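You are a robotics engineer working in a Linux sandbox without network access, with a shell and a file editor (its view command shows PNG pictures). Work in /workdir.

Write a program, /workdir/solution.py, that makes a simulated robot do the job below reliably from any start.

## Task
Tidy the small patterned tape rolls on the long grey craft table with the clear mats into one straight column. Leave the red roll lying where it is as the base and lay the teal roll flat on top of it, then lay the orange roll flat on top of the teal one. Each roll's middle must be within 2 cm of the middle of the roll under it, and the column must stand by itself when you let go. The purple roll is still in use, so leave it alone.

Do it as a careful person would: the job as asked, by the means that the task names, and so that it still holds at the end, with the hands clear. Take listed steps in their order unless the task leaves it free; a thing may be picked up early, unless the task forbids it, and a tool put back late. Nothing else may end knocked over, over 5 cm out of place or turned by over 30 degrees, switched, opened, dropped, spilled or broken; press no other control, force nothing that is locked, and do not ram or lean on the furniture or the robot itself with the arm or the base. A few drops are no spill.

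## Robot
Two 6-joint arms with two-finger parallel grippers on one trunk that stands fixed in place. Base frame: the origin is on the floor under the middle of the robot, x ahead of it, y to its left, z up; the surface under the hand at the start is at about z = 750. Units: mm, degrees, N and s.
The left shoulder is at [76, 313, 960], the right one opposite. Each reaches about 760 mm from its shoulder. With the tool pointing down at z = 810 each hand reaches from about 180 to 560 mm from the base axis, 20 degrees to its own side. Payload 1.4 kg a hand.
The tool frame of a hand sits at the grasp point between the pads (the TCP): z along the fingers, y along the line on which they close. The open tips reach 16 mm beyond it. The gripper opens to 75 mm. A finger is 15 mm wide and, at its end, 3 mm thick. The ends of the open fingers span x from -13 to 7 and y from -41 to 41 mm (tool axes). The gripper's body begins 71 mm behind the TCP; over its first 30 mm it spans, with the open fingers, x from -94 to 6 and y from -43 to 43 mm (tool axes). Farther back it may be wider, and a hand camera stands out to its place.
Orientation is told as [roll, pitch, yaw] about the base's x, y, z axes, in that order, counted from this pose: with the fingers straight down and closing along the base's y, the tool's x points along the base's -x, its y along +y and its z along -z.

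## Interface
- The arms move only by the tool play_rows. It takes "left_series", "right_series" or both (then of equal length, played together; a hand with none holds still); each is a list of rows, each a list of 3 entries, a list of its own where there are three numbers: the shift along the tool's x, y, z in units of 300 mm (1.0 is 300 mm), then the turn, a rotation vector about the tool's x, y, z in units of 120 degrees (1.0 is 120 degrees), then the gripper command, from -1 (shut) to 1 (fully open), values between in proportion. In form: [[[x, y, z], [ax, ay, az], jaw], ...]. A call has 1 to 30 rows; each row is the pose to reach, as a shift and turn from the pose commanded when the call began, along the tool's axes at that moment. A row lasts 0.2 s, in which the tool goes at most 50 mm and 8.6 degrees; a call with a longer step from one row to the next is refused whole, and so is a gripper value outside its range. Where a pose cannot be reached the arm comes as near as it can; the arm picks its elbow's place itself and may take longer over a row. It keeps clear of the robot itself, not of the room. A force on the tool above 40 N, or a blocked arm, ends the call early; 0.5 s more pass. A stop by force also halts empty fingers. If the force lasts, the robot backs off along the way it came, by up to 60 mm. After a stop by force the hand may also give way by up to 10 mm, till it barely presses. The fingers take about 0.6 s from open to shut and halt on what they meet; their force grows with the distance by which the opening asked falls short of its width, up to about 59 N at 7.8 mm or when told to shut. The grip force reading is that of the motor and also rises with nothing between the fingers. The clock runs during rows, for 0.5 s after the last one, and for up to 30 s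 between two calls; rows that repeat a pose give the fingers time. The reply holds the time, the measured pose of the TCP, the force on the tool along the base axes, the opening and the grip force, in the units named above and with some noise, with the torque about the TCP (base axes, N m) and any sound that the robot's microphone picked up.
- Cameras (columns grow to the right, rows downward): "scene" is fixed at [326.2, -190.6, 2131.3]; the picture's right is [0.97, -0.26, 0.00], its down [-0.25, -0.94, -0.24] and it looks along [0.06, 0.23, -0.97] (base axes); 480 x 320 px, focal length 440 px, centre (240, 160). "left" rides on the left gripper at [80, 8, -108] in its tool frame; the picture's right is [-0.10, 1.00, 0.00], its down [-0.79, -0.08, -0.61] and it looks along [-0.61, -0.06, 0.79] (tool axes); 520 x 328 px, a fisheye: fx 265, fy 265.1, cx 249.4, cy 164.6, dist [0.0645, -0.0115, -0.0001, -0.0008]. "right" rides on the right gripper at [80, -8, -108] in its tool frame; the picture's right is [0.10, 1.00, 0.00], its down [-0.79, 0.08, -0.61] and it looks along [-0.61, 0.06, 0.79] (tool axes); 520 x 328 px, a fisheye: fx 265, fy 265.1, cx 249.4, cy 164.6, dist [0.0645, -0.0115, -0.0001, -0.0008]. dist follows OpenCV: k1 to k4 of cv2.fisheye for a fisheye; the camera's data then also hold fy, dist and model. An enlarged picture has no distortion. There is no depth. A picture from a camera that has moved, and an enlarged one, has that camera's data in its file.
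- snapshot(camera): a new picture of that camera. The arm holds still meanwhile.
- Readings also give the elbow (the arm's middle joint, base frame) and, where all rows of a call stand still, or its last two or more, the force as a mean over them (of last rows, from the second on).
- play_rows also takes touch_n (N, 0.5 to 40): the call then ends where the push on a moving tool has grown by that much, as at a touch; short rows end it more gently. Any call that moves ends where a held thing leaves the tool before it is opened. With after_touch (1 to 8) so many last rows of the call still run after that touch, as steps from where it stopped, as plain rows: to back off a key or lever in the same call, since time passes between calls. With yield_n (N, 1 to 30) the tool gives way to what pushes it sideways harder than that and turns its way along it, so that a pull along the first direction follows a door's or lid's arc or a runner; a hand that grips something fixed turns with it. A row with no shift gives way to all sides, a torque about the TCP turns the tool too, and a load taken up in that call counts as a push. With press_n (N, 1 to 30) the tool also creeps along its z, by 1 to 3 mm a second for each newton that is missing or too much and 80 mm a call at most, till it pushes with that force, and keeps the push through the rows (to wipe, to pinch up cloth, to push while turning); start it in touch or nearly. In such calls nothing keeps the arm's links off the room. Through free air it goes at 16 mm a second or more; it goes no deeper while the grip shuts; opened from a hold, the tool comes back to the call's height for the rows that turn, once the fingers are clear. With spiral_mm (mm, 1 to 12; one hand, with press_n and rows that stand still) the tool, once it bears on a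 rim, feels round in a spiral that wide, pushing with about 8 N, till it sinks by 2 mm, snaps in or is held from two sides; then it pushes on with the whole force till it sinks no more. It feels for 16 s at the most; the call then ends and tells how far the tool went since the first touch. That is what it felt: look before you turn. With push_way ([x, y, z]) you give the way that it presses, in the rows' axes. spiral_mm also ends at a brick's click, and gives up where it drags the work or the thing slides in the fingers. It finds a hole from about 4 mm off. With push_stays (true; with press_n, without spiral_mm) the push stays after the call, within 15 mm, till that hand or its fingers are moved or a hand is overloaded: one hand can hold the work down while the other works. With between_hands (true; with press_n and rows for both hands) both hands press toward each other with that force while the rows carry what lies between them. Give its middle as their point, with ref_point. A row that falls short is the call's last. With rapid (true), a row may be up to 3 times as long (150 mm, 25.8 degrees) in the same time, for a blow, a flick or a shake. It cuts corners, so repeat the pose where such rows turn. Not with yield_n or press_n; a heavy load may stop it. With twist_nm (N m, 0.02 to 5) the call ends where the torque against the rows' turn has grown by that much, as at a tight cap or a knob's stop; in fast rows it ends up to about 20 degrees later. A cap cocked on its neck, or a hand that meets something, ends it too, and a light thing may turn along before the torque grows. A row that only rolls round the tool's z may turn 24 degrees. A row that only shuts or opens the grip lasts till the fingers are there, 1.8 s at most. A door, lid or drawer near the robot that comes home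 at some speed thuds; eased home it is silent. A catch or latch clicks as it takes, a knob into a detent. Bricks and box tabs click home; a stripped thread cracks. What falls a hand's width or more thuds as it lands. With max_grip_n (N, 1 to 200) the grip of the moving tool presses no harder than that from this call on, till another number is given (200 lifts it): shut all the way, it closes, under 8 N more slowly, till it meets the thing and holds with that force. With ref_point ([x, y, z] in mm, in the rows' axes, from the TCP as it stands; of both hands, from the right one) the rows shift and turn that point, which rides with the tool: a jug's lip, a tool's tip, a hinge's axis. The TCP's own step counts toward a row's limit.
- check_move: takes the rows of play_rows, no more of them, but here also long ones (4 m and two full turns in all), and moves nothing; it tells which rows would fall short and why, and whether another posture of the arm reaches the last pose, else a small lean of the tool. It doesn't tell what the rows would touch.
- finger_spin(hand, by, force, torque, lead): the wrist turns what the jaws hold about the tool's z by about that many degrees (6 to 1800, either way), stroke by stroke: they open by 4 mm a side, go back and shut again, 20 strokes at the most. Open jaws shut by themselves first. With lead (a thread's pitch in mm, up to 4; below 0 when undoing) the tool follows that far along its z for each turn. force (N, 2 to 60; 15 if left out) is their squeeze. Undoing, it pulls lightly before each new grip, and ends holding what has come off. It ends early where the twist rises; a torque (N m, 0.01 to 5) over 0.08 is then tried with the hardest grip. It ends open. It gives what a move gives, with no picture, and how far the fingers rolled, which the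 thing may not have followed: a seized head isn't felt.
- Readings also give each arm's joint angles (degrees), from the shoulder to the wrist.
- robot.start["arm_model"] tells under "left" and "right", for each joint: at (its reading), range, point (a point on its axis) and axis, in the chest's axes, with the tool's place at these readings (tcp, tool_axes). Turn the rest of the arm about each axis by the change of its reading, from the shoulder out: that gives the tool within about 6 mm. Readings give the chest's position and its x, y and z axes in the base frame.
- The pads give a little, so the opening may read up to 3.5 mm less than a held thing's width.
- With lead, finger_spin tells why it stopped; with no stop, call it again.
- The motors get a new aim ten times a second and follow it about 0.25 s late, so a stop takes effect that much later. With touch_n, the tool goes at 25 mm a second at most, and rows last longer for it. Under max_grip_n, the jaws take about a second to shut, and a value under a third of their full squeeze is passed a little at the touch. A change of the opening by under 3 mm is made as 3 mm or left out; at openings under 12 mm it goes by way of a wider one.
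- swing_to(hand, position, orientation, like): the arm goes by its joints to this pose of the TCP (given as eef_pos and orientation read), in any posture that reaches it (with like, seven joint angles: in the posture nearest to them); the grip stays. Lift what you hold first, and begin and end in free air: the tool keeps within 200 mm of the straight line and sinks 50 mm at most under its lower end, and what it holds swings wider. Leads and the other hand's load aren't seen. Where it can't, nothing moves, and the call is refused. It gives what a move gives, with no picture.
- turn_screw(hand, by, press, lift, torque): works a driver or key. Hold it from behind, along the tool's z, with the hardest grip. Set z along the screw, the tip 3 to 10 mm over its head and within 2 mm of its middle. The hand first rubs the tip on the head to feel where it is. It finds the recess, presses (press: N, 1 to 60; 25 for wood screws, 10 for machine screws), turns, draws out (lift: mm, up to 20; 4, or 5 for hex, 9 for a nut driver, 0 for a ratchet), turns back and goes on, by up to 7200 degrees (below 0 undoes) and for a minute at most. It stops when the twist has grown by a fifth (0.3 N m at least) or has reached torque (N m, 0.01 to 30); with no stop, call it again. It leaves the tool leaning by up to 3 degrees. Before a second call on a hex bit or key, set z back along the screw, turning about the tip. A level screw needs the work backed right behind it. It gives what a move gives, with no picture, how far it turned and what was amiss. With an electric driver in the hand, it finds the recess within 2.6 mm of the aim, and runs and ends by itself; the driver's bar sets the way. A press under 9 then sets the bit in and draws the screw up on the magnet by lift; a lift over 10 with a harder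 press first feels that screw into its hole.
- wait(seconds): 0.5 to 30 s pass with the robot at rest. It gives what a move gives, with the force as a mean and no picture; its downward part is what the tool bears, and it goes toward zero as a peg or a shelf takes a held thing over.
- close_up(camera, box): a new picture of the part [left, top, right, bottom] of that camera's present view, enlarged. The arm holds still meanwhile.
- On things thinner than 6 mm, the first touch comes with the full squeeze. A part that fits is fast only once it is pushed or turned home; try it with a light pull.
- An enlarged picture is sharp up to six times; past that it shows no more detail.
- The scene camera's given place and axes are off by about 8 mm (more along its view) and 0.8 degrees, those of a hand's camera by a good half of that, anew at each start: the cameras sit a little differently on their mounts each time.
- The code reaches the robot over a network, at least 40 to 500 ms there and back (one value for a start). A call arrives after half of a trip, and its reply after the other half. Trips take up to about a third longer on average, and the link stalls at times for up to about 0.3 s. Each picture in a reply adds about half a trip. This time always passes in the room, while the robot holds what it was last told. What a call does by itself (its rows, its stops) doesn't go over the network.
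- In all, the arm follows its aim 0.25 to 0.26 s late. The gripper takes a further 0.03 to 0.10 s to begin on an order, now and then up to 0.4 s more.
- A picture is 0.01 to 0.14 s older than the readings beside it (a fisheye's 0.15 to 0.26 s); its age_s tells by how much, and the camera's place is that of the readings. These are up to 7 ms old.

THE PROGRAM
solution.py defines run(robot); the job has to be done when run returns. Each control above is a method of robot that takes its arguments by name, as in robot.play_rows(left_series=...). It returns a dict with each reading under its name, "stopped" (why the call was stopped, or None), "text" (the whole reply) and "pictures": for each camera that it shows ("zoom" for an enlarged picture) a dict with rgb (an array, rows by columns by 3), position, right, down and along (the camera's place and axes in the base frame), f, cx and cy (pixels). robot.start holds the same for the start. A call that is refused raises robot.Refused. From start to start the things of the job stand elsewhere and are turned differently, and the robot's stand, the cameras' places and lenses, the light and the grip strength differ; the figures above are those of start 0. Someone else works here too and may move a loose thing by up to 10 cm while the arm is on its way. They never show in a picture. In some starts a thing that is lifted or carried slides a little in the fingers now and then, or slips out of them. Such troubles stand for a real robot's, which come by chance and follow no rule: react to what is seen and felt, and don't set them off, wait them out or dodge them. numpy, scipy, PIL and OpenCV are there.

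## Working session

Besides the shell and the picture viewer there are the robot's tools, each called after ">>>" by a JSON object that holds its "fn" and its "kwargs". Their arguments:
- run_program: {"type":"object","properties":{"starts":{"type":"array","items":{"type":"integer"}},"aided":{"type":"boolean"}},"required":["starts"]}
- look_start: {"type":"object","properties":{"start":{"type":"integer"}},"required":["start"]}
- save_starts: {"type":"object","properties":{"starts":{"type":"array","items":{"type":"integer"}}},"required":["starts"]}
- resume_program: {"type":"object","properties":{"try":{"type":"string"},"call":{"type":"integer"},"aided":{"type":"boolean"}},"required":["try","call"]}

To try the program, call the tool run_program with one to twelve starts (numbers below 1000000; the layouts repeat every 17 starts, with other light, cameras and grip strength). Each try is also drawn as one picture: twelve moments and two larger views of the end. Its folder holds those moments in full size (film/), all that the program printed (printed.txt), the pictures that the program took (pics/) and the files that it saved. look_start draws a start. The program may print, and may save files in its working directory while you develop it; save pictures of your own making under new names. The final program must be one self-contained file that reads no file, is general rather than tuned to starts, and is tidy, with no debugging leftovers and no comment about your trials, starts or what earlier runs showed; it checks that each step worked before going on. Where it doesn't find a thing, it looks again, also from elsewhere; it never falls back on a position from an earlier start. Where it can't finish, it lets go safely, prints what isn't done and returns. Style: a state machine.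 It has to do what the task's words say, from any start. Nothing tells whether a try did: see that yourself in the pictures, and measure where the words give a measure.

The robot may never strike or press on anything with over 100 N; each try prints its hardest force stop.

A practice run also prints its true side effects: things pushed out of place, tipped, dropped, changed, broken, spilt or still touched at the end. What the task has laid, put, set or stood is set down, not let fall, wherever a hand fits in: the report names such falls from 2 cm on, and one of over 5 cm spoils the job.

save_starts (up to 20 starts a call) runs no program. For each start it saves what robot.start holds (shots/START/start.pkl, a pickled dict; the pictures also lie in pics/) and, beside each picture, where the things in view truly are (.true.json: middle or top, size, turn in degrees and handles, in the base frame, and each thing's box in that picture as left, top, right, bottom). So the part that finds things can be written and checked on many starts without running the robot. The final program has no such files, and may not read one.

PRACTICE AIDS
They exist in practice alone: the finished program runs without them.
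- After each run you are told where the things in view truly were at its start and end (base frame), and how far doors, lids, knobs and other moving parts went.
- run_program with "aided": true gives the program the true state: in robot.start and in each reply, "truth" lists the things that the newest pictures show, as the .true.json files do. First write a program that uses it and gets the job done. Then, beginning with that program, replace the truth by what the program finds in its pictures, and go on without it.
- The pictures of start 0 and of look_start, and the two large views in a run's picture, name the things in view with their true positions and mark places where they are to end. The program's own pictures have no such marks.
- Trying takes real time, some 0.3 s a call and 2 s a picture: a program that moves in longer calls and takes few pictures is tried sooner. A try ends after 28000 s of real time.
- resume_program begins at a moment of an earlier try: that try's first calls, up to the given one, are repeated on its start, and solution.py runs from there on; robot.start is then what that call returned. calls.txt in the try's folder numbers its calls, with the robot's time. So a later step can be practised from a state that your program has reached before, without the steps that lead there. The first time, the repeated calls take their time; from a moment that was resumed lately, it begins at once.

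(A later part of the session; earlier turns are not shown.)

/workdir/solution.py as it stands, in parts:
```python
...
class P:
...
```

View /workdir/runs/002_start0/film.png

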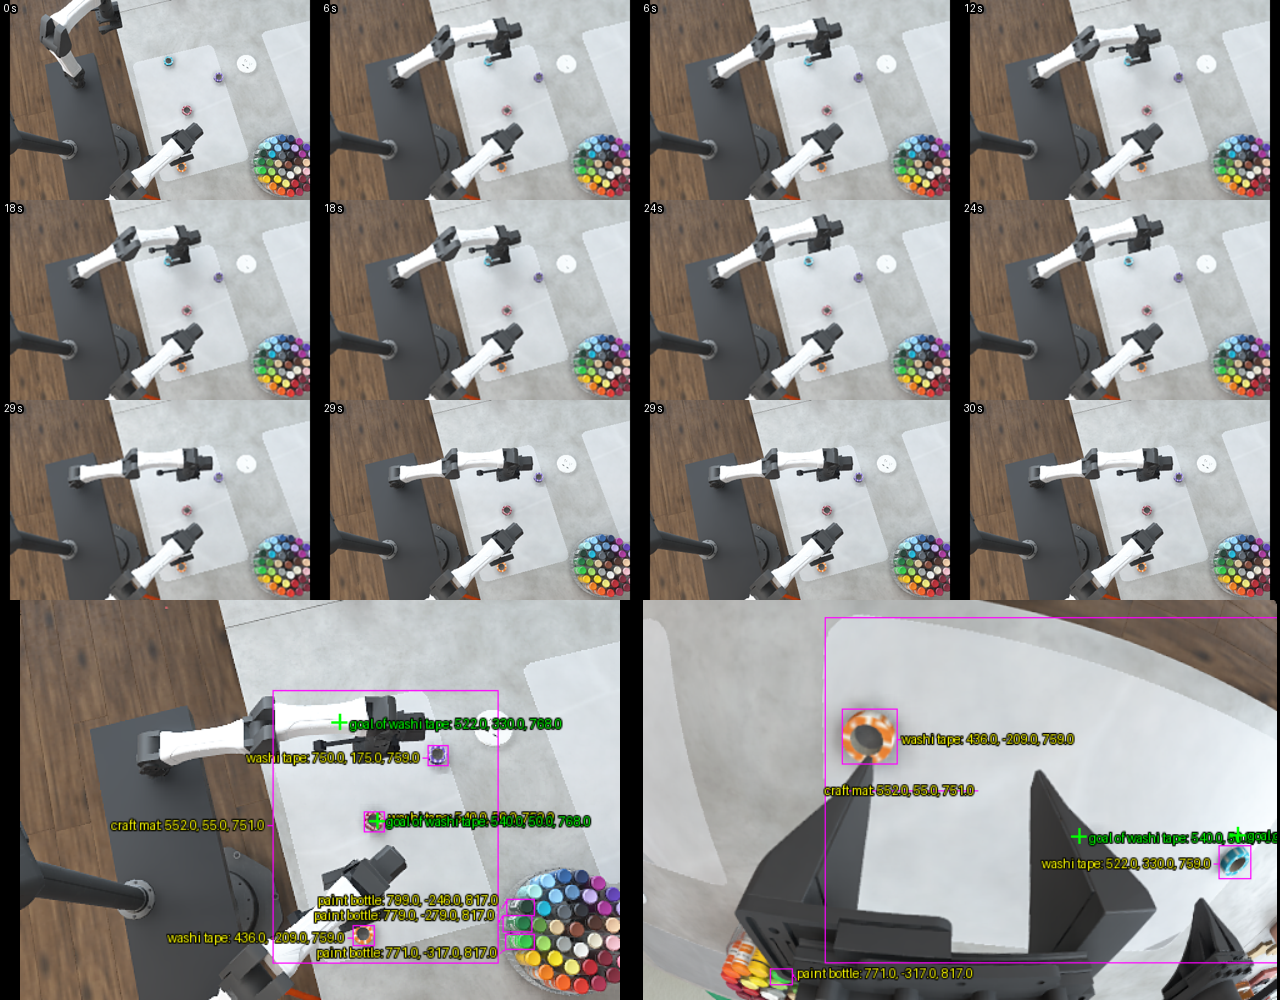

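```bash
cd /workdir; python3 -c "
import pickle
L=pickle.load(open('runs/002_start0/log.pkl','rb'))
for k,r in L[-7:]:
    if k=='move':
        print('\n'.join(l for l in r['text'].split('\n') if not l.startswith('right') and not l.startswith('chest'))); print()
print(L[-3][1].keys())
print(L[-2][1].keys())
"
python3 -c "
from PIL import Image
import numpy as np
d='/workdir/runs/002_start0/pics/'
n=['004_left','008_left','011_left','015_left','018_left','022_left']
ims=[np.array(Image.open(d+x+'.png').convert('RGB')) for x in n]
Image.fromarray(np.vstack([np.hstack(ims[:3]),np.hstack(ims[3:])])).save('/workdir/m1.png')
a=Image.open(d+'001_zoom.png'); b=Image.open(d+'016_zoom.png'); print(a.size,b.size)
c=Image.new('RGB',(a.size[0]+b.size[0],max(a.size[1],b.size[1]))); c.paste(a,(0,0)); c.paste(b,(a.size[0],0)); c.resize((c.size[0]*2,c.size[1]*2),Image.LANCZOS).save('/workdir/m2.png')
"
```

```text
t: 25.7
left_eef_pos: [527.7, 224.5, 859.4]
left_orientation: [-0.2, -0.5, -0.1]
left_wrist_force: [-3.6, 0.6, -0.6]
left_moment: [-0.01, -0.03, -0.01]
left_finger_gap: 0.0
left_grasp_force: 0.2
left_joint angles: [8.4, 69.6, 0.0, 23.2, 86.7, 89.9, 8.3]
left_elbow: [324.8, 260.9, 1051.9]
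left hand out of reach, approached as far as the arm can: row 4 (row 4: joint 4 at its end (1 is at the shoulder); short by 36.0 mm and 0.0 degrees)
left joints allow a turn about the tool's z of: [130.0, -110.0]

t: 26.8
left_eef_pos: [530.7, 214.3, 861.4]
left_orientation: [-0.4, -1.5, 0.1]
left_wrist_force: [-4.2, 1.2, -0.2]
left_moment: [0.01, -0.08, -0.06]
left_finger_gap: 0.0
left_grasp_force: 0.0
left_joint angles: [9.4, 70.7, 0.0, 20.2, 87.4, 89.9, 9.5]
left_elbow: [326.0, 256.0, 1046.8]
left hand out of reach, approached as far as the arm can: row 1 (row 1: joint 4 at its end (1 is at the shoulder); short by 24.0 mm and 0.0 degrees)
left joints allow a turn about the tool's z of: [130.0, -110.0]

t: 28.4
left_eef_pos: [530.4, 191.2, 851.5]
left_orientation: [-0.5, -1.7, 0.0]
left_wrist_force: [-2.4, 0.3, 0.4]
left_moment: [-0.01, -0.14, -0.02]
left_finger_gap: 0.0
left_grasp_force: 0.0
left_joint angles: [11.9, 73.4, 0.0, 17.2, 87.7, 89.9, 11.9]
left_elbow: [327.0, 244.0, 1035.0]
left hand out of reach, approached as far as the arm can: row 1 (row 1: joint 4 at its end (1 is at the shoulder); short by 12.0 mm and 0.0 degrees)
left joints allow a turn about the tool's z of: [130.0, -100.0]

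dict_keys(['stopped', 'text', 't', 'left_eef_pos', 'left_orientation', 'left_wrist_force', 'left_moment', 'left_finger_gap', 'left_grasp_force', 'left_joint angles', 'left_elbow', 'left hand out of reach, approached as far as the arm can', 'right_eef_pos', 'right_orientation', 'right_wrist_force', 'right_moment', 'right_finger_gap', 'right_grasp_force', 'right_joint angles', 'right_elbow', "left joints allow a turn about the tool's z of", 'chest position', 'chest axes', 'truth', 'pictures'])
dict_keys(['stopped', 'text', 'taken', 'truth', 'pictures'])
(480, 320) (520, 520)
```

View /workdir/m1.png

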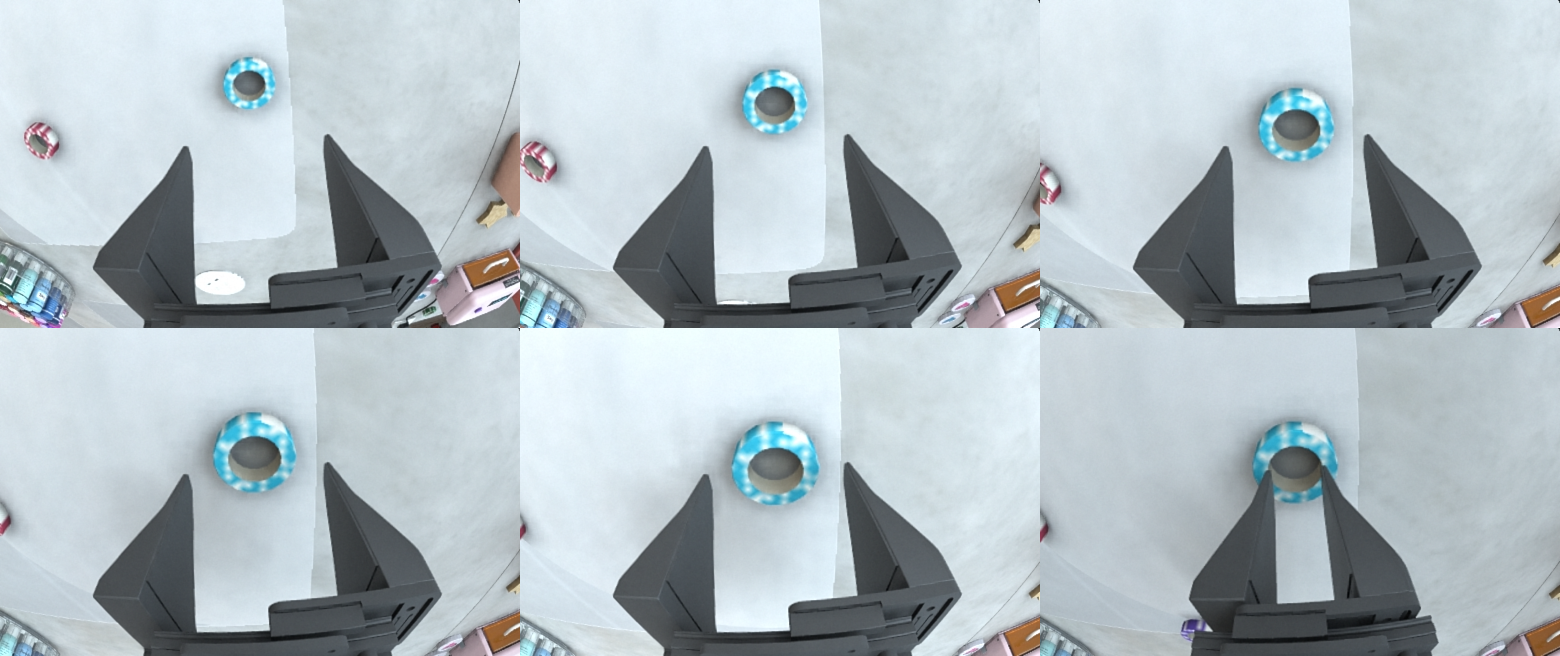

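View /workdir/m2.png

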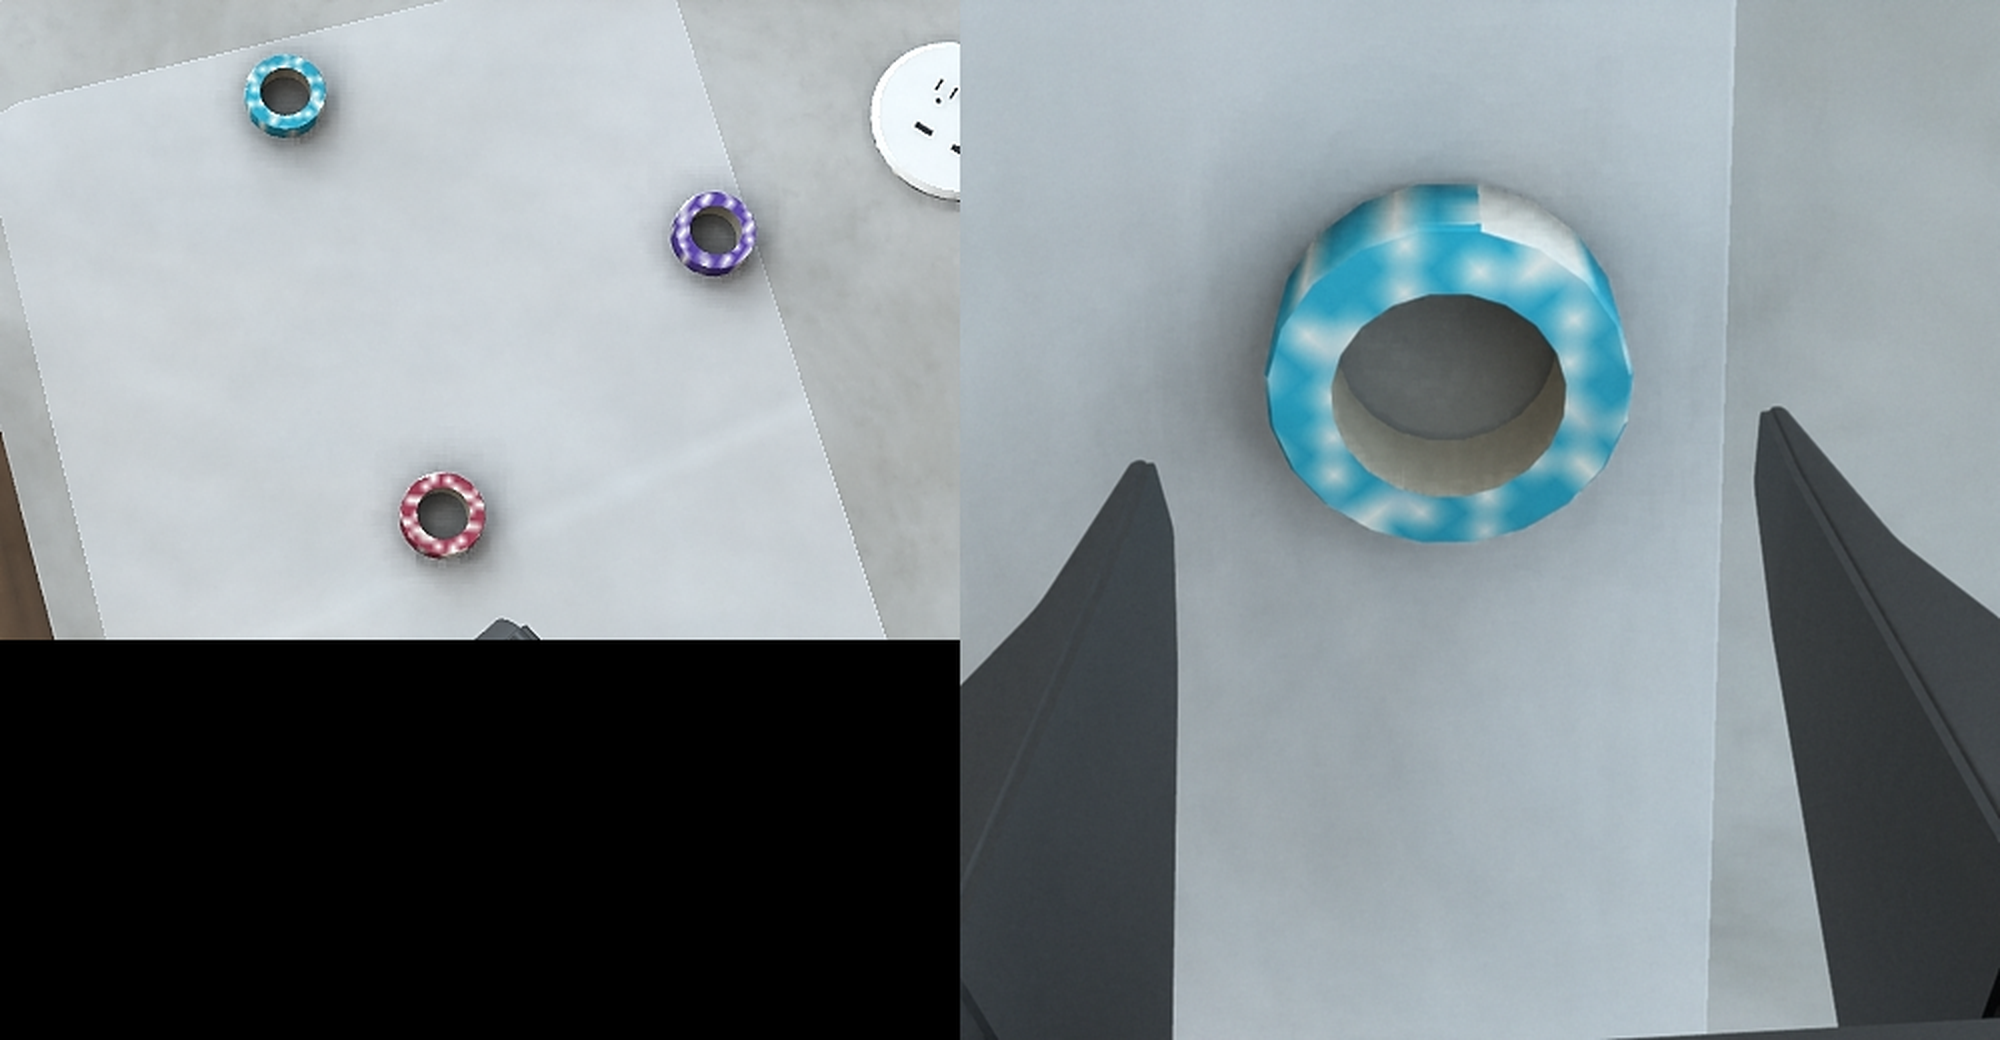

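```bash
cd /workdir; cat > dev/kin.py <<'EOF'
import numpy as np, pickle
from scipy.spatial.transform import Rotation as Rot
from scipy.optimize import least_squares
R0=np.diag([-1.,1.,-1.])
def rot(o): return Rot.from_euler('xyz',o,degrees=True).as_matrix()@R0
def rodr(a,t):
    K=np.array([[0,-a[2],a[1]],[a[2],0,-a[0]],[-a[1],a[0],0]])
    return np.eye(3)+np.sin(t)*K+(1-np.cos(t))*K@K
class Arm:
    def __init__(s,start,h):
        m=start['arm_model'][h]; idx=[0,1,3,4,5,6]
        s.at=np.array(m['at'])[idx]; s.rng=np.array(m['range'])[idx]
        s.pt=np.array(m['point'])[idx]+np.array(start['chest position']); s.ax=np.array(m['axis'])[idx]
        s.ax/=np.linalg.norm(s.ax,axis=1)[:,None]
        s.tcp=np.array(m['tcp'])+np.array(start['chest position']); s.R=np.array(m['tool_axes']).T
    def fk(s,q,jac=False):
        R=np.eye(3); t=np.zeros(3); P=[];A=[]
        for i in range(6):
            P.append(R@s.pt[i]+t); A.append(R@s.ax[i])
            Ri=rodr(s.ax[i],np.radians(q[i]-s.at[i])); t=t+R@(s.pt[i]-Ri@s.pt[i]); R=R@Ri
        p=R@s.tcp+t
        if jac:
            J=np.array([np.r_[np.cross(a,p-o),a] for a,o in zip(A,P)]).T
            return p,R@s.R,J
        return p,R@s.R
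    def ik(s,p,R,q0=None):
        q=np.array([0,50,70,50,90,0.]) if q0 is None else np.array(q0,float)
        for it in range(60):
            pp,RR,J=s.fk(q,True)
            e=np.r_[p-pp,200*Rot.from_matrix(R@RR.T).as_rotvec()]
            if np.linalg.norm(e)<0.2: break
            J[3:]*=200
            dq=np.degrees(np.linalg.solve(J.T@J+25*np.eye(6),J.T@e))
            dq*=min(1,20/np.abs(dq).max())
            q=np.clip(q+dq,s.rng[:,0],s.rng[:,1])
        return q,np.linalg.norm(e)
def tool(yaw,lean):
    return rot([0,-lean,yaw])
if __name__=='__main__':
    st=pickle.load(open('/workdir/shots/0/start.pkl','rb'))
    a=Arm(st,'left')
    print(a.fk([-3.4,64.3,50.4,64.8,90,-3.3]))
    print(tool(0,30))
    for lean in (-40,-30,-20,-10,0,10,20,25,30,35,40,45):
        row=[]
        for yaw in (0,20,40,60,80,100,115,130):
            best=0; q=None
            for r in range(300,760,10):
                q,e=a.ik(np.array([60+r,300,800.]),tool(yaw,lean),q)
                if e<1 and q[2]>28 and q[3]<86: best=r
            row.append(best)
        print(lean,row)
EOF
python3 dev/kin.py
```

```text
(array([522.86379843, 329.93864382, 785.94593576]), array([[-9.99965626e-01, -1.90866964e-03,  8.74453003e-03],
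       [-1.88457642e-03,  9.99969273e-01,  4.90307726e-04],
       [-8.71345015e-03,  4.68874887e-04, -9.99930374e-01]]))
[[-0.8660254  0.         0.5      ]
 [ 0.         1.         0.       ]
 [-0.5        0.        -0.8660254]]
-40 [0, 0, 320, 370, 450, 530, 580, 430]
-30 [330, 340, 370, 410, 470, 530, 580, 420]
-20 [390, 390, 410, 450, 490, 530, 570, 380]
-10 [440, 440, 450, 480, 500, 530, 550, 300]
0 [480, 480, 490, 500, 510, 530, 540, 0]
10 [520, 520, 520, 520, 520, 520, 520, 0]
20 [560, 560, 550, 540, 530, 510, 500, 0]
25 [580, 580, 570, 550, 530, 510, 0, 0]
30 [600, 600, 580, 560, 530, 500, 0, 0]
35 [630, 620, 600, 570, 530, 490, 0, 0]
40 [650, 640, 620, 580, 530, 480, 0, 0]
45 [660, 660, 630, 590, 530, 460, 0, 0]
```

```bash
cd /workdir; python3 -c "
import pickle, numpy as np, cv2
from PIL import Image
ims=[]
for i in range(12):
    s=pickle.load(open(f'shots/{i}/start.pkl','rb'))
    im=s['pictures']['right']['rgb'].copy()
    cv2.putText(im,str(i),(5,20),0,0.7,(255,255,0),2)
    ims.append(im)
Image.fromarray(np.vstack([np.hstack(ims[r*3:r*3+3]) for r in range(4)])).save('m1.png')
import sys; sys.path.insert(0,'dev')
from kin import *
for i in range(17):
    s=pickle.load(open(f'shots/{i}/start.pkl','rb'))
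    for h in ('left','right'):
        p=s['pictures'][h]; R=rot(s[h+'_orientation'])
        print(i,h,p['rgb'].shape,p['f'],p['fy'],p['cx'],p['cy'],p['dist'],np.round(R.T@(p['position']-s[h+'_eef_pos']),1),np.round(R.T@p['along'],3),s[h+'_finger_gap'])
"

```

```text
0 left (328, 520, 3) 265.0 265.1 249.4 164.6 [ 0.0645 -0.0115 -0.0001 -0.0008] [  79.8    7.6 -107.7] [-0.61  -0.062  0.79 ] 74.9
0 right (328, 520, 3) 265.0 265.1 249.4 164.6 [ 0.0645 -0.0115 -0.0001 -0.0008] [  80.    -8.  -108.8] [-0.61   0.058  0.791] 74.9
1 left (328, 520, 3) 265.0 265.1 249.4 164.6 [ 0.0645 -0.0115 -0.0001 -0.0008] [  79.9    7.7 -107.8] [-0.609 -0.06   0.791] 75.0
1 right (328, 520, 3) 265.0 265.1 249.4 164.6 [ 0.0645 -0.0115 -0.0001 -0.0008] [  79.9   -7.8 -108.5] [-0.61   0.059  0.791] 75.0
2 left (328, 520, 3) 265.0 265.1 249.4 164.6 [ 0.0645 -0.0115 -0.0001 -0.0008] [  79.8    7.6 -108. ] [-0.611 -0.06   0.789] 75.0
2 right (328, 520, 3) 265.0 265.1 249.4 164.6 [ 0.0645 -0.0115 -0.0001 -0.0008] [  80.    -8.  -108.7] [-0.61   0.059  0.79 ] 75.0
3 left (328, 520, 3) 265.0 265.1 249.4 164.6 [ 0.0645 -0.0115 -0.0001 -0.0008] [  79.4    8.3 -107.6] [-0.608 -0.06   0.792] 75.0
3 right (328, 520, 3) 265.0 265.1 249.4 164.6 [ 0.0645 -0.0115 -0.0001 -0.0008] [  79.4   -7.9 -108.5] [-0.608  0.059  0.792] 75.0
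4 left (328, 520, 3) 265.0 265.1 249.4 164.6 [ 0.0645 -0.0115 -0.0001 -0.0008] [  79.8    7.6 -107.7] [-0.61  -0.06   0.791] 74.9
4 right (328, 520, 3) 265.0 265.1 249.4 164.6 [ 0.0645 -0.0115 -0.0001 -0.0008] [  79.7   -8.2 -108.1] [-0.609  0.06   0.791] 74.9
5 left (328, 520, 3) 265.0 265.1 249.4 164.6 [ 0.0645 -0.0115 -0.0001 -0.0008] [  79.6    8.1 -107.9] [-0.608 -0.06   0.791] 75.0
5 right (328, 520, 3) 265.0 265.1 249.4 164.6 [ 0.0645 -0.0115 -0.0001 -0.0008] [  79.5   -7.8 -108.3] [-0.608  0.06   0.791] 75.0
6 left (328, 520, 3) 265.0 265.1 249.4 164.6 [ 0.0645 -0.0115 -0.0001 -0.0008] [  79.9    7.4 -107.9] [-0.611 -0.06   0.789] 75.1
6 right (328, 520, 3) 265.0 265.1 249.4 164.6 [ 0.0645 -0.0115 -0.0001 -0.0008] [  79.7   -8.  -108.5] [-0.611  0.061  0.79 ] 75.1
7 left (328, 520, 3) 265.0 265.1 249.4 164.6 [ 0.0645 -0.0115 -0.0001 -0.0008] [  80.1    7.5 -107.8] [-0.61  -0.061  0.79 ] 75.1
7 right (328, 520, 3) 265.0 265.1 249.4 164.6 [ 0.0645 -0.0115 -0.0001 -0.0008] [  79.7   -7.8 -109. ] [-0.61   0.059  0.79 ] 75.1
8 left (328, 520, 3) 265.0 265.1 249.4 164.6 [ 0.0645 -0.0115 -0.0001 -0.0008] [  79.7    7.5 -107.9] [-0.609 -0.061  0.791] 75.0
8 right (328, 520, 3) 265.0 265.1 249.4 164.6 [ 0.0645 -0.0115 -0.0001 -0.0008] [  80.1   -7.5 -108.6] [-0.61   0.058  0.79 ] 75.0
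9 left (328, 520, 3) 265.0 265.1 249.4 164.6 [ 0.0645 -0.0115 -0.0001 -0.0008] [  79.7    7.7 -107.6] [-0.61 -0.06  0.79] 75.0
9 right (328, 520, 3) 265.0 265.1 249.4 164.6 [ 0.0645 -0.0115 -0.0001 -0.0008] [  78.4   -7.6 -106.5] [-0.611  0.057  0.789] 75.0
10 left (328, 520, 3) 265.0 265.1 249.4 164.6 [ 0.0645 -0.0115 -0.0001 -0.0008] [  80.1    8.3 -107.7] [-0.609 -0.058  0.791] 75.0
10 right (328, 520, 3) 265.0 265.1 249.4 164.6 [ 0.0645 -0.0115 -0.0001 -0.0008] [  79.6   -7.8 -108.7] [-0.609  0.062  0.791] 75.0
11 left (328, 520, 3) 265.0 265.1 249.4 164.6 [ 0.0645 -0.0115 -0.0001 -0.0008] [  79.4    7.9 -107.8] [-0.608 -0.059  0.791] 75.1
11 right (328, 520, 3) 265.0 265.1 249.4 164.6 [ 0.0645 -0.0115 -0.0001 -0.0008] [  79.7   -7.9 -108.9] [-0.609  0.06   0.791] 75.1
12 left (328, 520, 3) 265.0 265.1 249.4 164.6 [ 0.0645 -0.0115 -0.0001 -0.0008] [  79.9    7.7 -107.7] [-0.609 -0.06   0.791] 74.9
12 right (328, 520, 3) 265.0 265.1 249.4 164.6 [ 0.0645 -0.0115 -0.0001 -0.0008] [  79.4   -7.5 -108.7] [-0.609  0.06   0.791] 74.9
13 left (328, 520, 3) 265.0 265.1 249.4 164.6 [ 0.0645 -0.0115 -0.0001 -0.0008] [  79.7    7.7 -107.8] [-0.609 -0.06   0.791] 75.0
13 right (328, 520, 3) 265.0 265.1 249.4 164.6 [ 0.0645 -0.0115 -0.0001 -0.0008] [  79.9   -8.2 -108.5] [-0.61  0.06  0.79] 75.0
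14 left (328, 520, 3) 265.0 265.1 249.4 164.6 [ 0.0645 -0.0115 -0.0001 -0.0008] [  79.8    7.8 -107.8] [-0.609 -0.06   0.791] 74.9
14 right (328, 520, 3) 265.0 265.1 249.4 164.6 [ 0.0645 -0.0115 -0.0001 -0.0008] [  79.6   -7.5 -108.3] [-0.609  0.058  0.791] 74.9
15 left (328, 520, 3) 265.0 265.1 249.4 164.6 [ 0.0645 -0.0115 -0.0001 -0.0008] [  79.9    8.1 -107.9] [-0.609 -0.058  0.791] 75.1
15 right (328, 520, 3) 265.0 265.1 249.4 164.6 [ 0.0645 -0.0115 -0.0001 -0.0008] [  79.7   -8.1 -108.5] [-0.61   0.061  0.79 ] 75.1
16 left (328, 520, 3) 265.0 265.1 249.4 164.6 [ 0.0645 -0.0115 -0.0001 -0.0008] [  80.8    7.6 -107.1] [-0.61  -0.059  0.79 ] 75.0
16 right (328, 520, 3) 265.0 265.1 249.4 164.6 [ 0.0645 -0.0115 -0.0001 -0.0008] [  79.8   -8.3 -108.7] [-0.61  0.06  0.79] 75.0
```

View /workdir/m1.png

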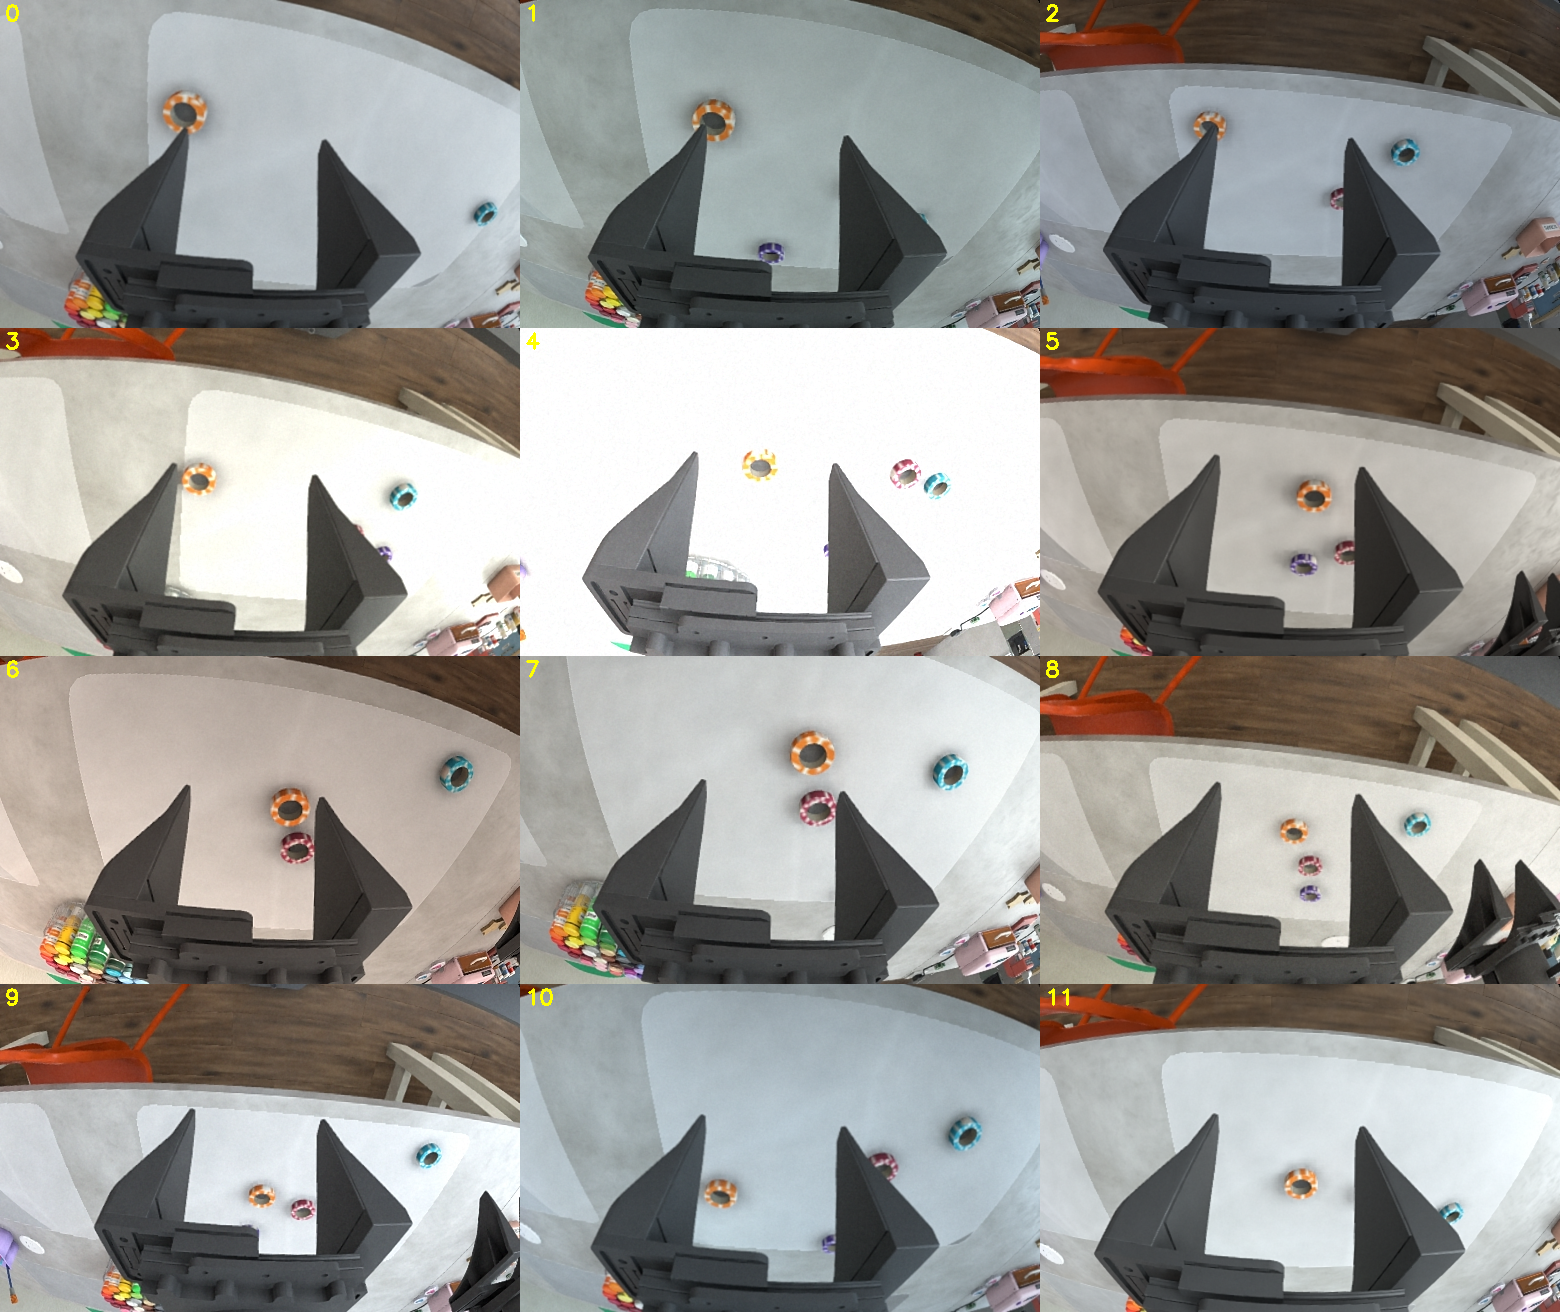

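```bash
cd /workdir; cat > dev/probe_head.py <<'EOF'
import numpy as np, pickle
from scipy.spatial.transform import Rotation as Rot
R0=np.diag([-1.,1.,-1.])
def rot(o): return Rot.from_euler('xyz',o,degrees=True).as_matrix()@R0
def tool(yaw,lean): return rot([0,-lean,yaw])
class P:
    def __init__(s,robot):
        s.r=robot; s.last=robot.start; s.log=[('start',robot.start)]
        s.cmd={h:s.pose(h) for h in ('left','right')}; s.jaw={'left':1,'right':1}
    def pose(s,h): return np.array(s.last[h+'_eef_pos']),rot(s.last[h+'_orientation'])
    def path(s,h,pts,R=None,jaw=None,quiet=False,**kw):
        p0,Rc=s.cmd[h]
        if jaw is not None: s.jaw[h]=jaw
        rows=[[list(Rc.T@(np.array(p)-p0)/300),[0,0,0],s.jaw[h]] for p in pts]
        s.last=s.r.play_rows(**{h+'_series':rows},**kw)
        s.cmd[h]=(np.array(pts[-1],float),Rc)
        s.rep(h)
    def move(s,h,p,R=None,jaw=None,step=40,hold=0,**kw):
        p0,Rc=s.cmd[h]
        if R is None: R=Rc
        if jaw is not None: s.jaw[h]=jaw
        d=Rc.T@(np.array(p)-p0); w=Rot.from_matrix(Rc.T@R).as_rotvec(degrees=True)
        n=int(max(1,np.ceil(np.linalg.norm(d)/step),np.ceil(np.linalg.norm(w)/7)))
        rows=[[list(d*k/n/300),list(w*k/n/120),s.jaw[h]] for k in range(1,n+1)]
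        rows+=[rows[-1]]*hold
        s.last=s.r.play_rows(**{h+'_series':rows},**kw)
        s.cmd[h]=(np.array(p,float),R)
        s.rep(h)
    def rep(s,h):
        L=s.last; s.log.append(('move',L,h,s.cmd[h]))
        p,R=s.pose(h)
        ex=[l for l in L['text'].split('\n') if 'reach' in l or 'sound' in l or 'heard' in l]
        print(h,'cmd',np.round(s.cmd[h][0],1),'err',np.round(p-s.cmd[h][0],1),np.round(Rot.from_matrix(R@s.cmd[h][1].T).as_rotvec(degrees=True),1),'F',L[h+'_wrist_force'],'gap',L[h+'_finger_gap'],L[h+'_grasp_force'],'t',L['t'],(L['stopped'] or '')[:60],ex or '')
        if L['stopped']: s.cmd[h]=(p,s.cmd[h][1])
    def snap(s,c):
        r=s.r.snapshot(camera=c); s.log.append(('snap',r,s.last,c)); return r
    def zoom(s,c,box):
        r=s.r.close_up(camera=c,box=[int(b) for b in box]); s.log.append(('zoom',r,s.last,c)); return r
    def save(s): pickle.dump(s.log,open('log.pkl','wb'))
EOF
cat dev/probe_head.py > solution.py; cat >> solution.py <<'EOF'
def run(robot):
    p=P(robot); h='left'
    sc=robot.start['pictures']['scene']
    R=tool(-40,80)@Rot.from_euler('z',90,degrees=True).as_matrix()
    q=np.array([520,150,1000.])
    p.move(h,q,tool(-40,80))
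    p.move(h,q,R,hold=2)
    def px(x):
        d=x-sc['position']; return np.array([sc['cx']+sc['f']*d@sc['right']/(d@sc['along']),sc['cy']+sc['f']*d@sc['down']/(d@sc['along'])])
    u=px(q-R[:,2]*70+R[:,0]*10)
    p.zoom('scene',[u[0]-120,u[1]-80,u[0]+120,u[1]+80])
    u=px(q-R[:,2]*15)
    p.zoom('scene',[u[0]-60,u[1]-40,u[0]+60,u[1]+40])
    p.move(h,q,tool(-40,80))
    R=tool(-10,30); q=np.array([600,200,850.])
    p.move(h,q,R)
    for i in range(2):
        p.last=robot.wait(seconds=1); p.rep(h)
    for ax,name in ((2,'z'),(0,'x'),(1,'y')):
        print(name)
        for d in (-3,-3,-3,-3,-3,-3,3,3,3,3,3,3,3):
            q=q.copy(); q[ax]+=d; p.move(h,q)
    print('touch')
    for tn in (8,12):
        p.move(h,[600,200,830])
        p.move(h,[600,200,745],step=5,touch_n=tn)
        p.zoom(h,[150,60,360,220])
        p.last=robot.wait(seconds=1); p.rep(h)
    p.move(h,[600,200,830])
    p.save()
EOF
```

```text
(no output)
```

>>> {"fn": "run_program", "kwargs": {"starts": [12], "aided": true}}

```text
start 12: the program crashed; ended at 7 s after 3 calls; force stops 0; side effects: none; picture: runs/003_start12/film.png
truly, at the start (base frame, mm): washi tape middle [460.0, 145.0, 759.0], turned 178.0 degrees; washi tape middle [490.0, 50.0, 759.0], turned -90.0 degrees; washi tape middle [475.0, -17.0, 759.0], turned -159.0 degrees; washi tape middle [613.0, -37.0, 759.0], turned 147.0 degrees; craft mat middle [502.0, 55.0, 751.0], turned -91.0 degrees
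truly, at the end (base frame, mm): washi tape middle [460.0, 145.0, 759.0], turned 178.0 degrees; washi tape middle [490.0, 50.0, 759.0], turned -90.0 degrees; washi tape middle [475.0, -17.0, 759.0], turned -159.0 degrees; washi tape middle [613.0, -37.0, 759.0], turned 147.0 degrees; craft mat middle [502.0, 55.0, 751.0], turned -91.0 degrees
left cmd [ 520.  150. 1000.] err [0.7 0.9 5.4] [ 0.  -0.4  0.1] F [-0.7, -0.9, 3.1] gap 74.9 0.0 t 3.2  
left cmd [ 520.  150. 1000.] err [1.7 0.9 4.6] [-0.2 -0.1  0. ] F [-0.1, 0.4, 2.4] gap 74.9 0.2 t 6.8  
Traceback (most recent call last):
  File "solution.py", line 50, in run
    p.zoom('scene',[u[0]-120,u[1]-80,u[0]+120,u[1]+80])
    ~~~~~~^^^^^^^^^^^^^^^^^^^^^^^^^^^^^^^^^^^^^^^^^^^^^
  File "solution.py", line 38, in zoom
    r=s.r.close_up(camera=c,box=[int(b) for b in box]); s.log.append(('zoom',r,s.last,c)); return r
Refused: 349 is not a number from 0 to 320
```

```bash
cd /workdir; python3 - <<'EOF'
for f in ('dev/probe_head.py','solution.py'):
    s=open(f).read()
    s=s.replace("box=[int(b) for b in box])","box=[int(b) for b in np.clip(box,0,[480,320,480,320] if c=='scene' else [520,328,520,328])])")
    s=s.replace("q=np.array([520,150,1000.])","q=np.array([560,70,1000.])")
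    open(f,'w').write(s)
EOF
```

```text
(no output)
```

>>> {"fn": "run_program", "kwargs": {"starts": [12], "aided": true}}

```text
start 12: the program ran to its end; ended at 64 s after 56 calls; force stops 0; side effects: none; picture: runs/004_start12/film.png
truly, at the start (base frame, mm): washi tape middle [460.0, 145.0, 759.0], turned 178.0 degrees; washi tape middle [490.0, 50.0, 759.0], turned -90.0 degrees; washi tape middle [475.0, -17.0, 759.0], turned -159.0 degrees; washi tape middle [613.0, -37.0, 759.0], turned 147.0 degrees; craft mat middle [502.0, 55.0, 751.0], turned -91.0 degrees
truly, at the end (base frame, mm): washi tape middle [460.0, 145.0, 759.0], turned 178.0 degrees; washi tape middle [490.0, 50.0, 759.0], turned -90.0 degrees; washi tape middle [475.0, -17.0, 759.0], turned -159.0 degrees; washi tape middle [613.0, -37.0, 759.0], turned 147.0 degrees; craft mat middle [502.0, 55.0, 751.0], turned -91.0 degrees
0.1 -0.5  4.5] [-0.3 -0.8 -0.2] F [-7.4, 0.7, -0.6] gap 74.9 0.1 t 35.1  
left cmd [597. 200. 853.] err [-0.6 -0.1  3.7] [-0.3 -0.7 -0.1] F [-12.1, 1.8, -0.2] gap 74.9 0.1 t 36.0  
left cmd [600. 200. 853.] err [-0.6 -1.   3.7] [-0.3 -0.8 -0.1] F [-6.5, 1.1, -0.3] gap 74.9 0.1 t 36.8  
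left cmd [603. 200. 853.] err [-0.5 -1.9  3.4] [-0.3 -0.8 -0.2] F [-6.9, 1.0, -1.4] gap 74.9 0.1 t 37.6  
y
left cmd [603. 197. 853.] err [-0.1 -0.3  4.3] [-0.3 -0.8 -0.2] F [-7.7, 2.1, -1.2] gap 74.9 0.0 t 38.4  
left cmd [603. 194. 853.] err [-0.3  0.5  4.4] [-0.3 -0.8 -0.2] F [-6.5, 0.6, -1.0] gap 74.9 0.0 t 39.3  
left cmd [603. 191. 853.] err [-0.2  0.6  4.5] [-0.3 -0.8 -0.2] F [-6.9, 1.3, -0.9] gap 74.9 0.1 t 40.1  
left cmd [603. 188. 853.] err [-0.1  0.3  3.7] [-0.3 -0.7 -0.2] F [-10.5, 2.4, 0.2] gap 74.9 0.1 t 40.9  
left cmd [603. 185. 853.] err [-0.4  0.7  4.1] [-0.3 -0.7 -0.2] F [-4.7, 1.2, 0.3] gap 74.9 0.0 t 41.8  
left cmd [603. 182. 853.] err [-0.4  0.8  3.5] [-0.3 -0.7 -0.2] F [-6.6, 2.8, 0.5] gap 74.9 0.1 t 42.6  
left cmd [603. 185. 853.] err [-0.1 -1.3  3.4] [-0.3 -0.7 -0.1] F [-5.2, 1.7, -0.3] gap 74.9 0.1 t 43.4  
left cmd [603. 188. 853.] err [ 0.3 -2.7  3.6] [-0.3 -0.7 -0. ] F [-3.1, 0.2, 0.8] gap 74.9 0.1 t 44.3  
left cmd [603. 191. 853.] err [ 0.9 -1.8  3.4] [-0.2 -0.7  0.1] F [-1.3, -0.6, -0.3] gap 74.9 0.1 t 45.1  
left cmd [603. 194. 853.] err [ 0.8 -1.6  2.5] [-0.1 -0.6  0.2] F [3.0, -0.7, 0.5] gap 74.9 0.0 t 45.9  
left cmd [603. 197. 853.] err [-0.6 -0.2 -0.4] [ 0.1 -0.2  0.3] F [4.2, -0.5, 0.7] gap 74.9 0.1 t 46.7  
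left cmd [603. 200. 853.] err [-0.6 -0.7 -0.9] [ 0.2 -0.1  0.3] F [4.9, -1.7, 0.8] gap 74.9 0.0 t 47.6  
left cmd [603. 203. 853.] err [-2.3  0.2 -4.6] [0.2 0.3 0.3] F [5.0, -1.0, 0.0] gap 74.9 0.1 t 48.4  
touch
left cmd [600. 200. 830.] err [1.7 1.3 6.4] [-0.  -1.   0.2] F [-5.7, 0.2, -0.4] gap 74.9 0.0 t 49.3  
left cmd [600. 200. 745.] err [ 3.4  1.2 17.2] [ 0.  -0.8  0.2] F [-2.1, -0.2, 5.6] gap 74.9 0.0 t 53.5  
left cmd [600. 200. 745.] err [ 3.4  1.1 17.2] [ 0.1 -0.8  0.3] F [-1.9, 0.2, 6.1] gap 74.9 0.0 t 55.4  
left cmd [600. 200. 830.] err [-1.1  0.9 -7.3] [0.3 0.4 0.1] F [-5.1, 1.3, -1.1] gap 74.9 0.0 t 56.6  
left cmd [600. 200. 745.] err [ 3.5  0.6 17.4] [ 0.1 -0.7  0.2] F [-2.9, 0.3, 5.7] gap 74.9 0.1 t 60.8  
left cmd [600. 200. 745.] err [ 3.5  0.9 17.5] [ 0.1 -0.8  0.3] F [-2.0, 0.0, 5.3] gap 74.9 0.0 t 62.6  
left cmd [600. 200. 830.] err [-3.5  1.7 -8.3] [0.3 0.4 0.1] F [-4.5, 1.0, -1.8] gap 74.9 0.1 t 63.8
```

```bash
cd /workdir; head -36 runs/004_start12/printed.txt; ls runs/004_start12/pics; cat > dev/mont.py <<'EOF'
import sys
from PIL import Image
out=sys.argv[1]; cols=int(sys.argv[2]); sc=float(sys.argv[3]); fs=sys.argv[4:]
ims=[Image.open(f).convert('RGB') for f in fs]
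ims=[i.resize((int(i.width*sc),int(i.height*sc)),Image.LANCZOS) for i in ims]
W=max(i.width for i in ims); H=max(i.height for i in ims)
c=Image.new('RGB',(W*cols,H*((len(ims)+cols-1)//cols)))
for k,i in enumerate(ims): c.paste(i,(k%cols*W,k//cols*H))
c.save(out)
EOF
python3 dev/mont.py m1.png 2 1.5 runs/004_start12/pics/*zoom.png
```

```text
left cmd [ 560.   70. 1000.] err [-2.6  1.8 -0.1] [-0.   0.7  0.1] F [-6.6, 0.9, 1.3] gap 74.9 0.0 t 3.2  
left cmd [ 560.   70. 1000.] err [2.1 0.9 5.3] [-0.4 -0.2  0.1] F [0.6, 0.2, 2.4] gap 74.9 0.2 t 6.8  
left cmd [ 560.   70. 1000.] err [-0.7  0.3 -3.5] [0.4 0.1 0.2] F [-1.1, 0.1, 0.0] gap 74.9 0.0 t 10.4  
left cmd [600. 200. 850.] err [ 1.5 -2.5  1.6] [-0.2 -0.7 -0.5] F [-4.0, 0.6, 1.6] gap 74.9 0.1 t 12.8  
left cmd [600. 200. 850.] err [ 1.6 -2.4  1.7] [-0.2 -0.7 -0.5] F [-8.6, 1.6, -0.6] gap 74.9 0.0 t 14.5  
left cmd [600. 200. 850.] err [ 1.7 -2.4  1.7] [-0.2 -0.7 -0.5] F [-6.1, 1.5, -0.1] gap 74.9 0.1 t 16.1  
z
left cmd [600. 200. 847.] err [ 1.6 -2.3  4.1] [-0.2 -0.6 -0.5] F [-2.9, -0.3, 1.2] gap 74.9 0.0 t 16.9  
left cmd [600. 200. 844.] err [ 2.4 -2.3  7.1] [-0.2 -0.9 -0.4] F [0.8, -0.6, 2.0] gap 74.9 0.1 t 17.7  
left cmd [600. 200. 841.] err [ 2.5 -1.9  8.8] [-0.2 -0.9 -0.4] F [-0.1, -0.8, 1.3] gap 74.9 0.1 t 18.6  
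left cmd [600. 200. 838.] err [ 1.9 -2.   7.8] [-0.2 -0.9 -0.4] F [0.9, 0.1, 1.0] gap 74.9 0.1 t 19.4  
left cmd [600. 200. 835.] err [ 1.7 -1.3  7.8] [-0.2 -0.8 -0.4] F [0.0, -0.2, 2.6] gap 74.9 0.1 t 20.2  
left cmd [600. 200. 832.] err [ 2.1 -1.5  7.6] [-0.2 -0.9 -0.3] F [1.6, -0.7, 1.7] gap 74.9 0.2 t 21.0  
left cmd [600. 200. 835.] err [ 2.1 -1.4  4.5] [-0.2 -0.9 -0.3] F [-4.0, 0.4, 0.8] gap 74.9 0.1 t 21.9  
left cmd [600. 200. 838.] err [ 2.  -1.5  1.5] [-0.2 -0.9 -0.3] F [0.1, -0.2, 0.3] gap 74.9 0.1 t 22.7  
left cmd [600. 200. 841.] err [-0.5 -1.7 -1.7] [-0.1 -0.3 -0.4] F [0.8, 0.0, -1.1] gap 74.9 0.0 t 23.5  
left cmd [600. 200. 844.] err [-1.4 -0.6 -4.3] [-0.1  0.  -0.2] F [2.0, -0.2, -1.0] gap 74.9 0.0 t 24.3  
left cmd [600. 200. 847.] err [-1.3 -0.7 -5.7] [-0.1  0.2 -0.2] F [-2.3, 1.1, -1.1] gap 74.9 0.0 t 25.2  
left cmd [600. 200. 850.] err [-2.5 -0.9 -8.6] [ 0.   0.5 -0.3] F [-1.4, 0.1, -1.1] gap 74.9 0.0 t 26.0  
left cmd [600. 200. 853.] err [-2.4 -0.9 -9.4] [ 0.   0.6 -0.2] F [-2.5, -0.6, -2.7] gap 74.9 0.0 t 26.8  
x
left cmd [597. 200. 853.] err [-1.5 -0.4 -6.5] [ 0.   0.5 -0.3] F [9.2, -2.0, -0.8] gap 74.9 0.1 t 27.6  
left cmd [594. 200. 853.] err [-2.3  0.2 -8. ] [ 0.1  0.8 -0.3] F [6.0, -1.9, -0.3] gap 74.9 0.0 t 28.5  
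left cmd [591. 200. 853.] err [-2.3  0.5 -7.2] [ 0.1  0.8 -0.3] F [6.6, -0.6, -0.9] gap 74.9 0.0 t 29.3  
left cmd [588. 200. 853.] err [-3.   0.6 -6.9] [ 0.1  0.8 -0.3] F [7.7, -1.4, -0.6] gap 74.9 0.1 t 30.1  
left cmd [585. 200. 853.] err [-1.8  0.6 -6.9] [ 0.1  0.8 -0.2] F [6.8, -0.8, -0.1] gap 74.9 0.1 t 30.9  
left cmd [582. 200. 853.] err [-2.1  1.  -6.9] [-0.   0.8 -0.3] F [5.6, -1.2, -0.3] gap 74.9 0.0 t 31.8  
left cmd [585. 200. 853.] err [-4.   1.2 -6.5] [-0.   0.7 -0.3] F [-4.3, 2.0, -2.1] gap 74.9 0.0 t 32.7  
left cmd [588. 200. 853.] err [-1.3  0.1  0.2] [-0.2 -0.3 -0.3] F [-3.5, 0.0, -0.9] gap 74.9 0.1 t 33.5  
left cmd [591. 200. 853.] err [-0.1  0.   3.5] [-0.3 -0.7 -0.2] F [-9.9, 2.5, -1.4] gap 74.9 0.1 t 34.3  
left cmd [594. 200. 853.] err [-0.1 -0.5  4.5] [-0.3 -0.8 -0.2] F [-7.4, 0.7, -0.6] gap 74.9 0.1 t 35.1  
left cmd [597. 200. 853.] err [-0.6 -0.1  3.7] [-0.3 -0.7 -0.1] F [-12.1, 1.8, -0.2] gap 74.9 0.1 t 36.0  
left cmd [600. 200. 853.] err [-0.6 -1.   3.7] [-0.3 -0.8 -0.1] F [-6.5, 1.1, -0.3] gap 74.9 0.1 t 36.8  
left cmd [603. 200. 853.] err [-0.5 -1.9  3.4] [-0.3 -0.8 -0.2] F [-6.9, 1.0, -1.4] gap 74.9 0.1 t 37.6  
y
left cmd [603. 197. 853.] err [-0.1 -0.3  4.3] [-0.3 -0.8 -0.2] F [-7.7, 2.1, -1.2] gap 74.9 0.0 t 38.4  
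000_left.json
000_left.png
000_right.json
000_right.png
000_scene.json
000_scene.png
004_zoom.json
004_zoom.png
005_zoom.json
005_zoom.png
059_zoom.json
059_zoom.png
064_zoom.json
064_zoom.png
```

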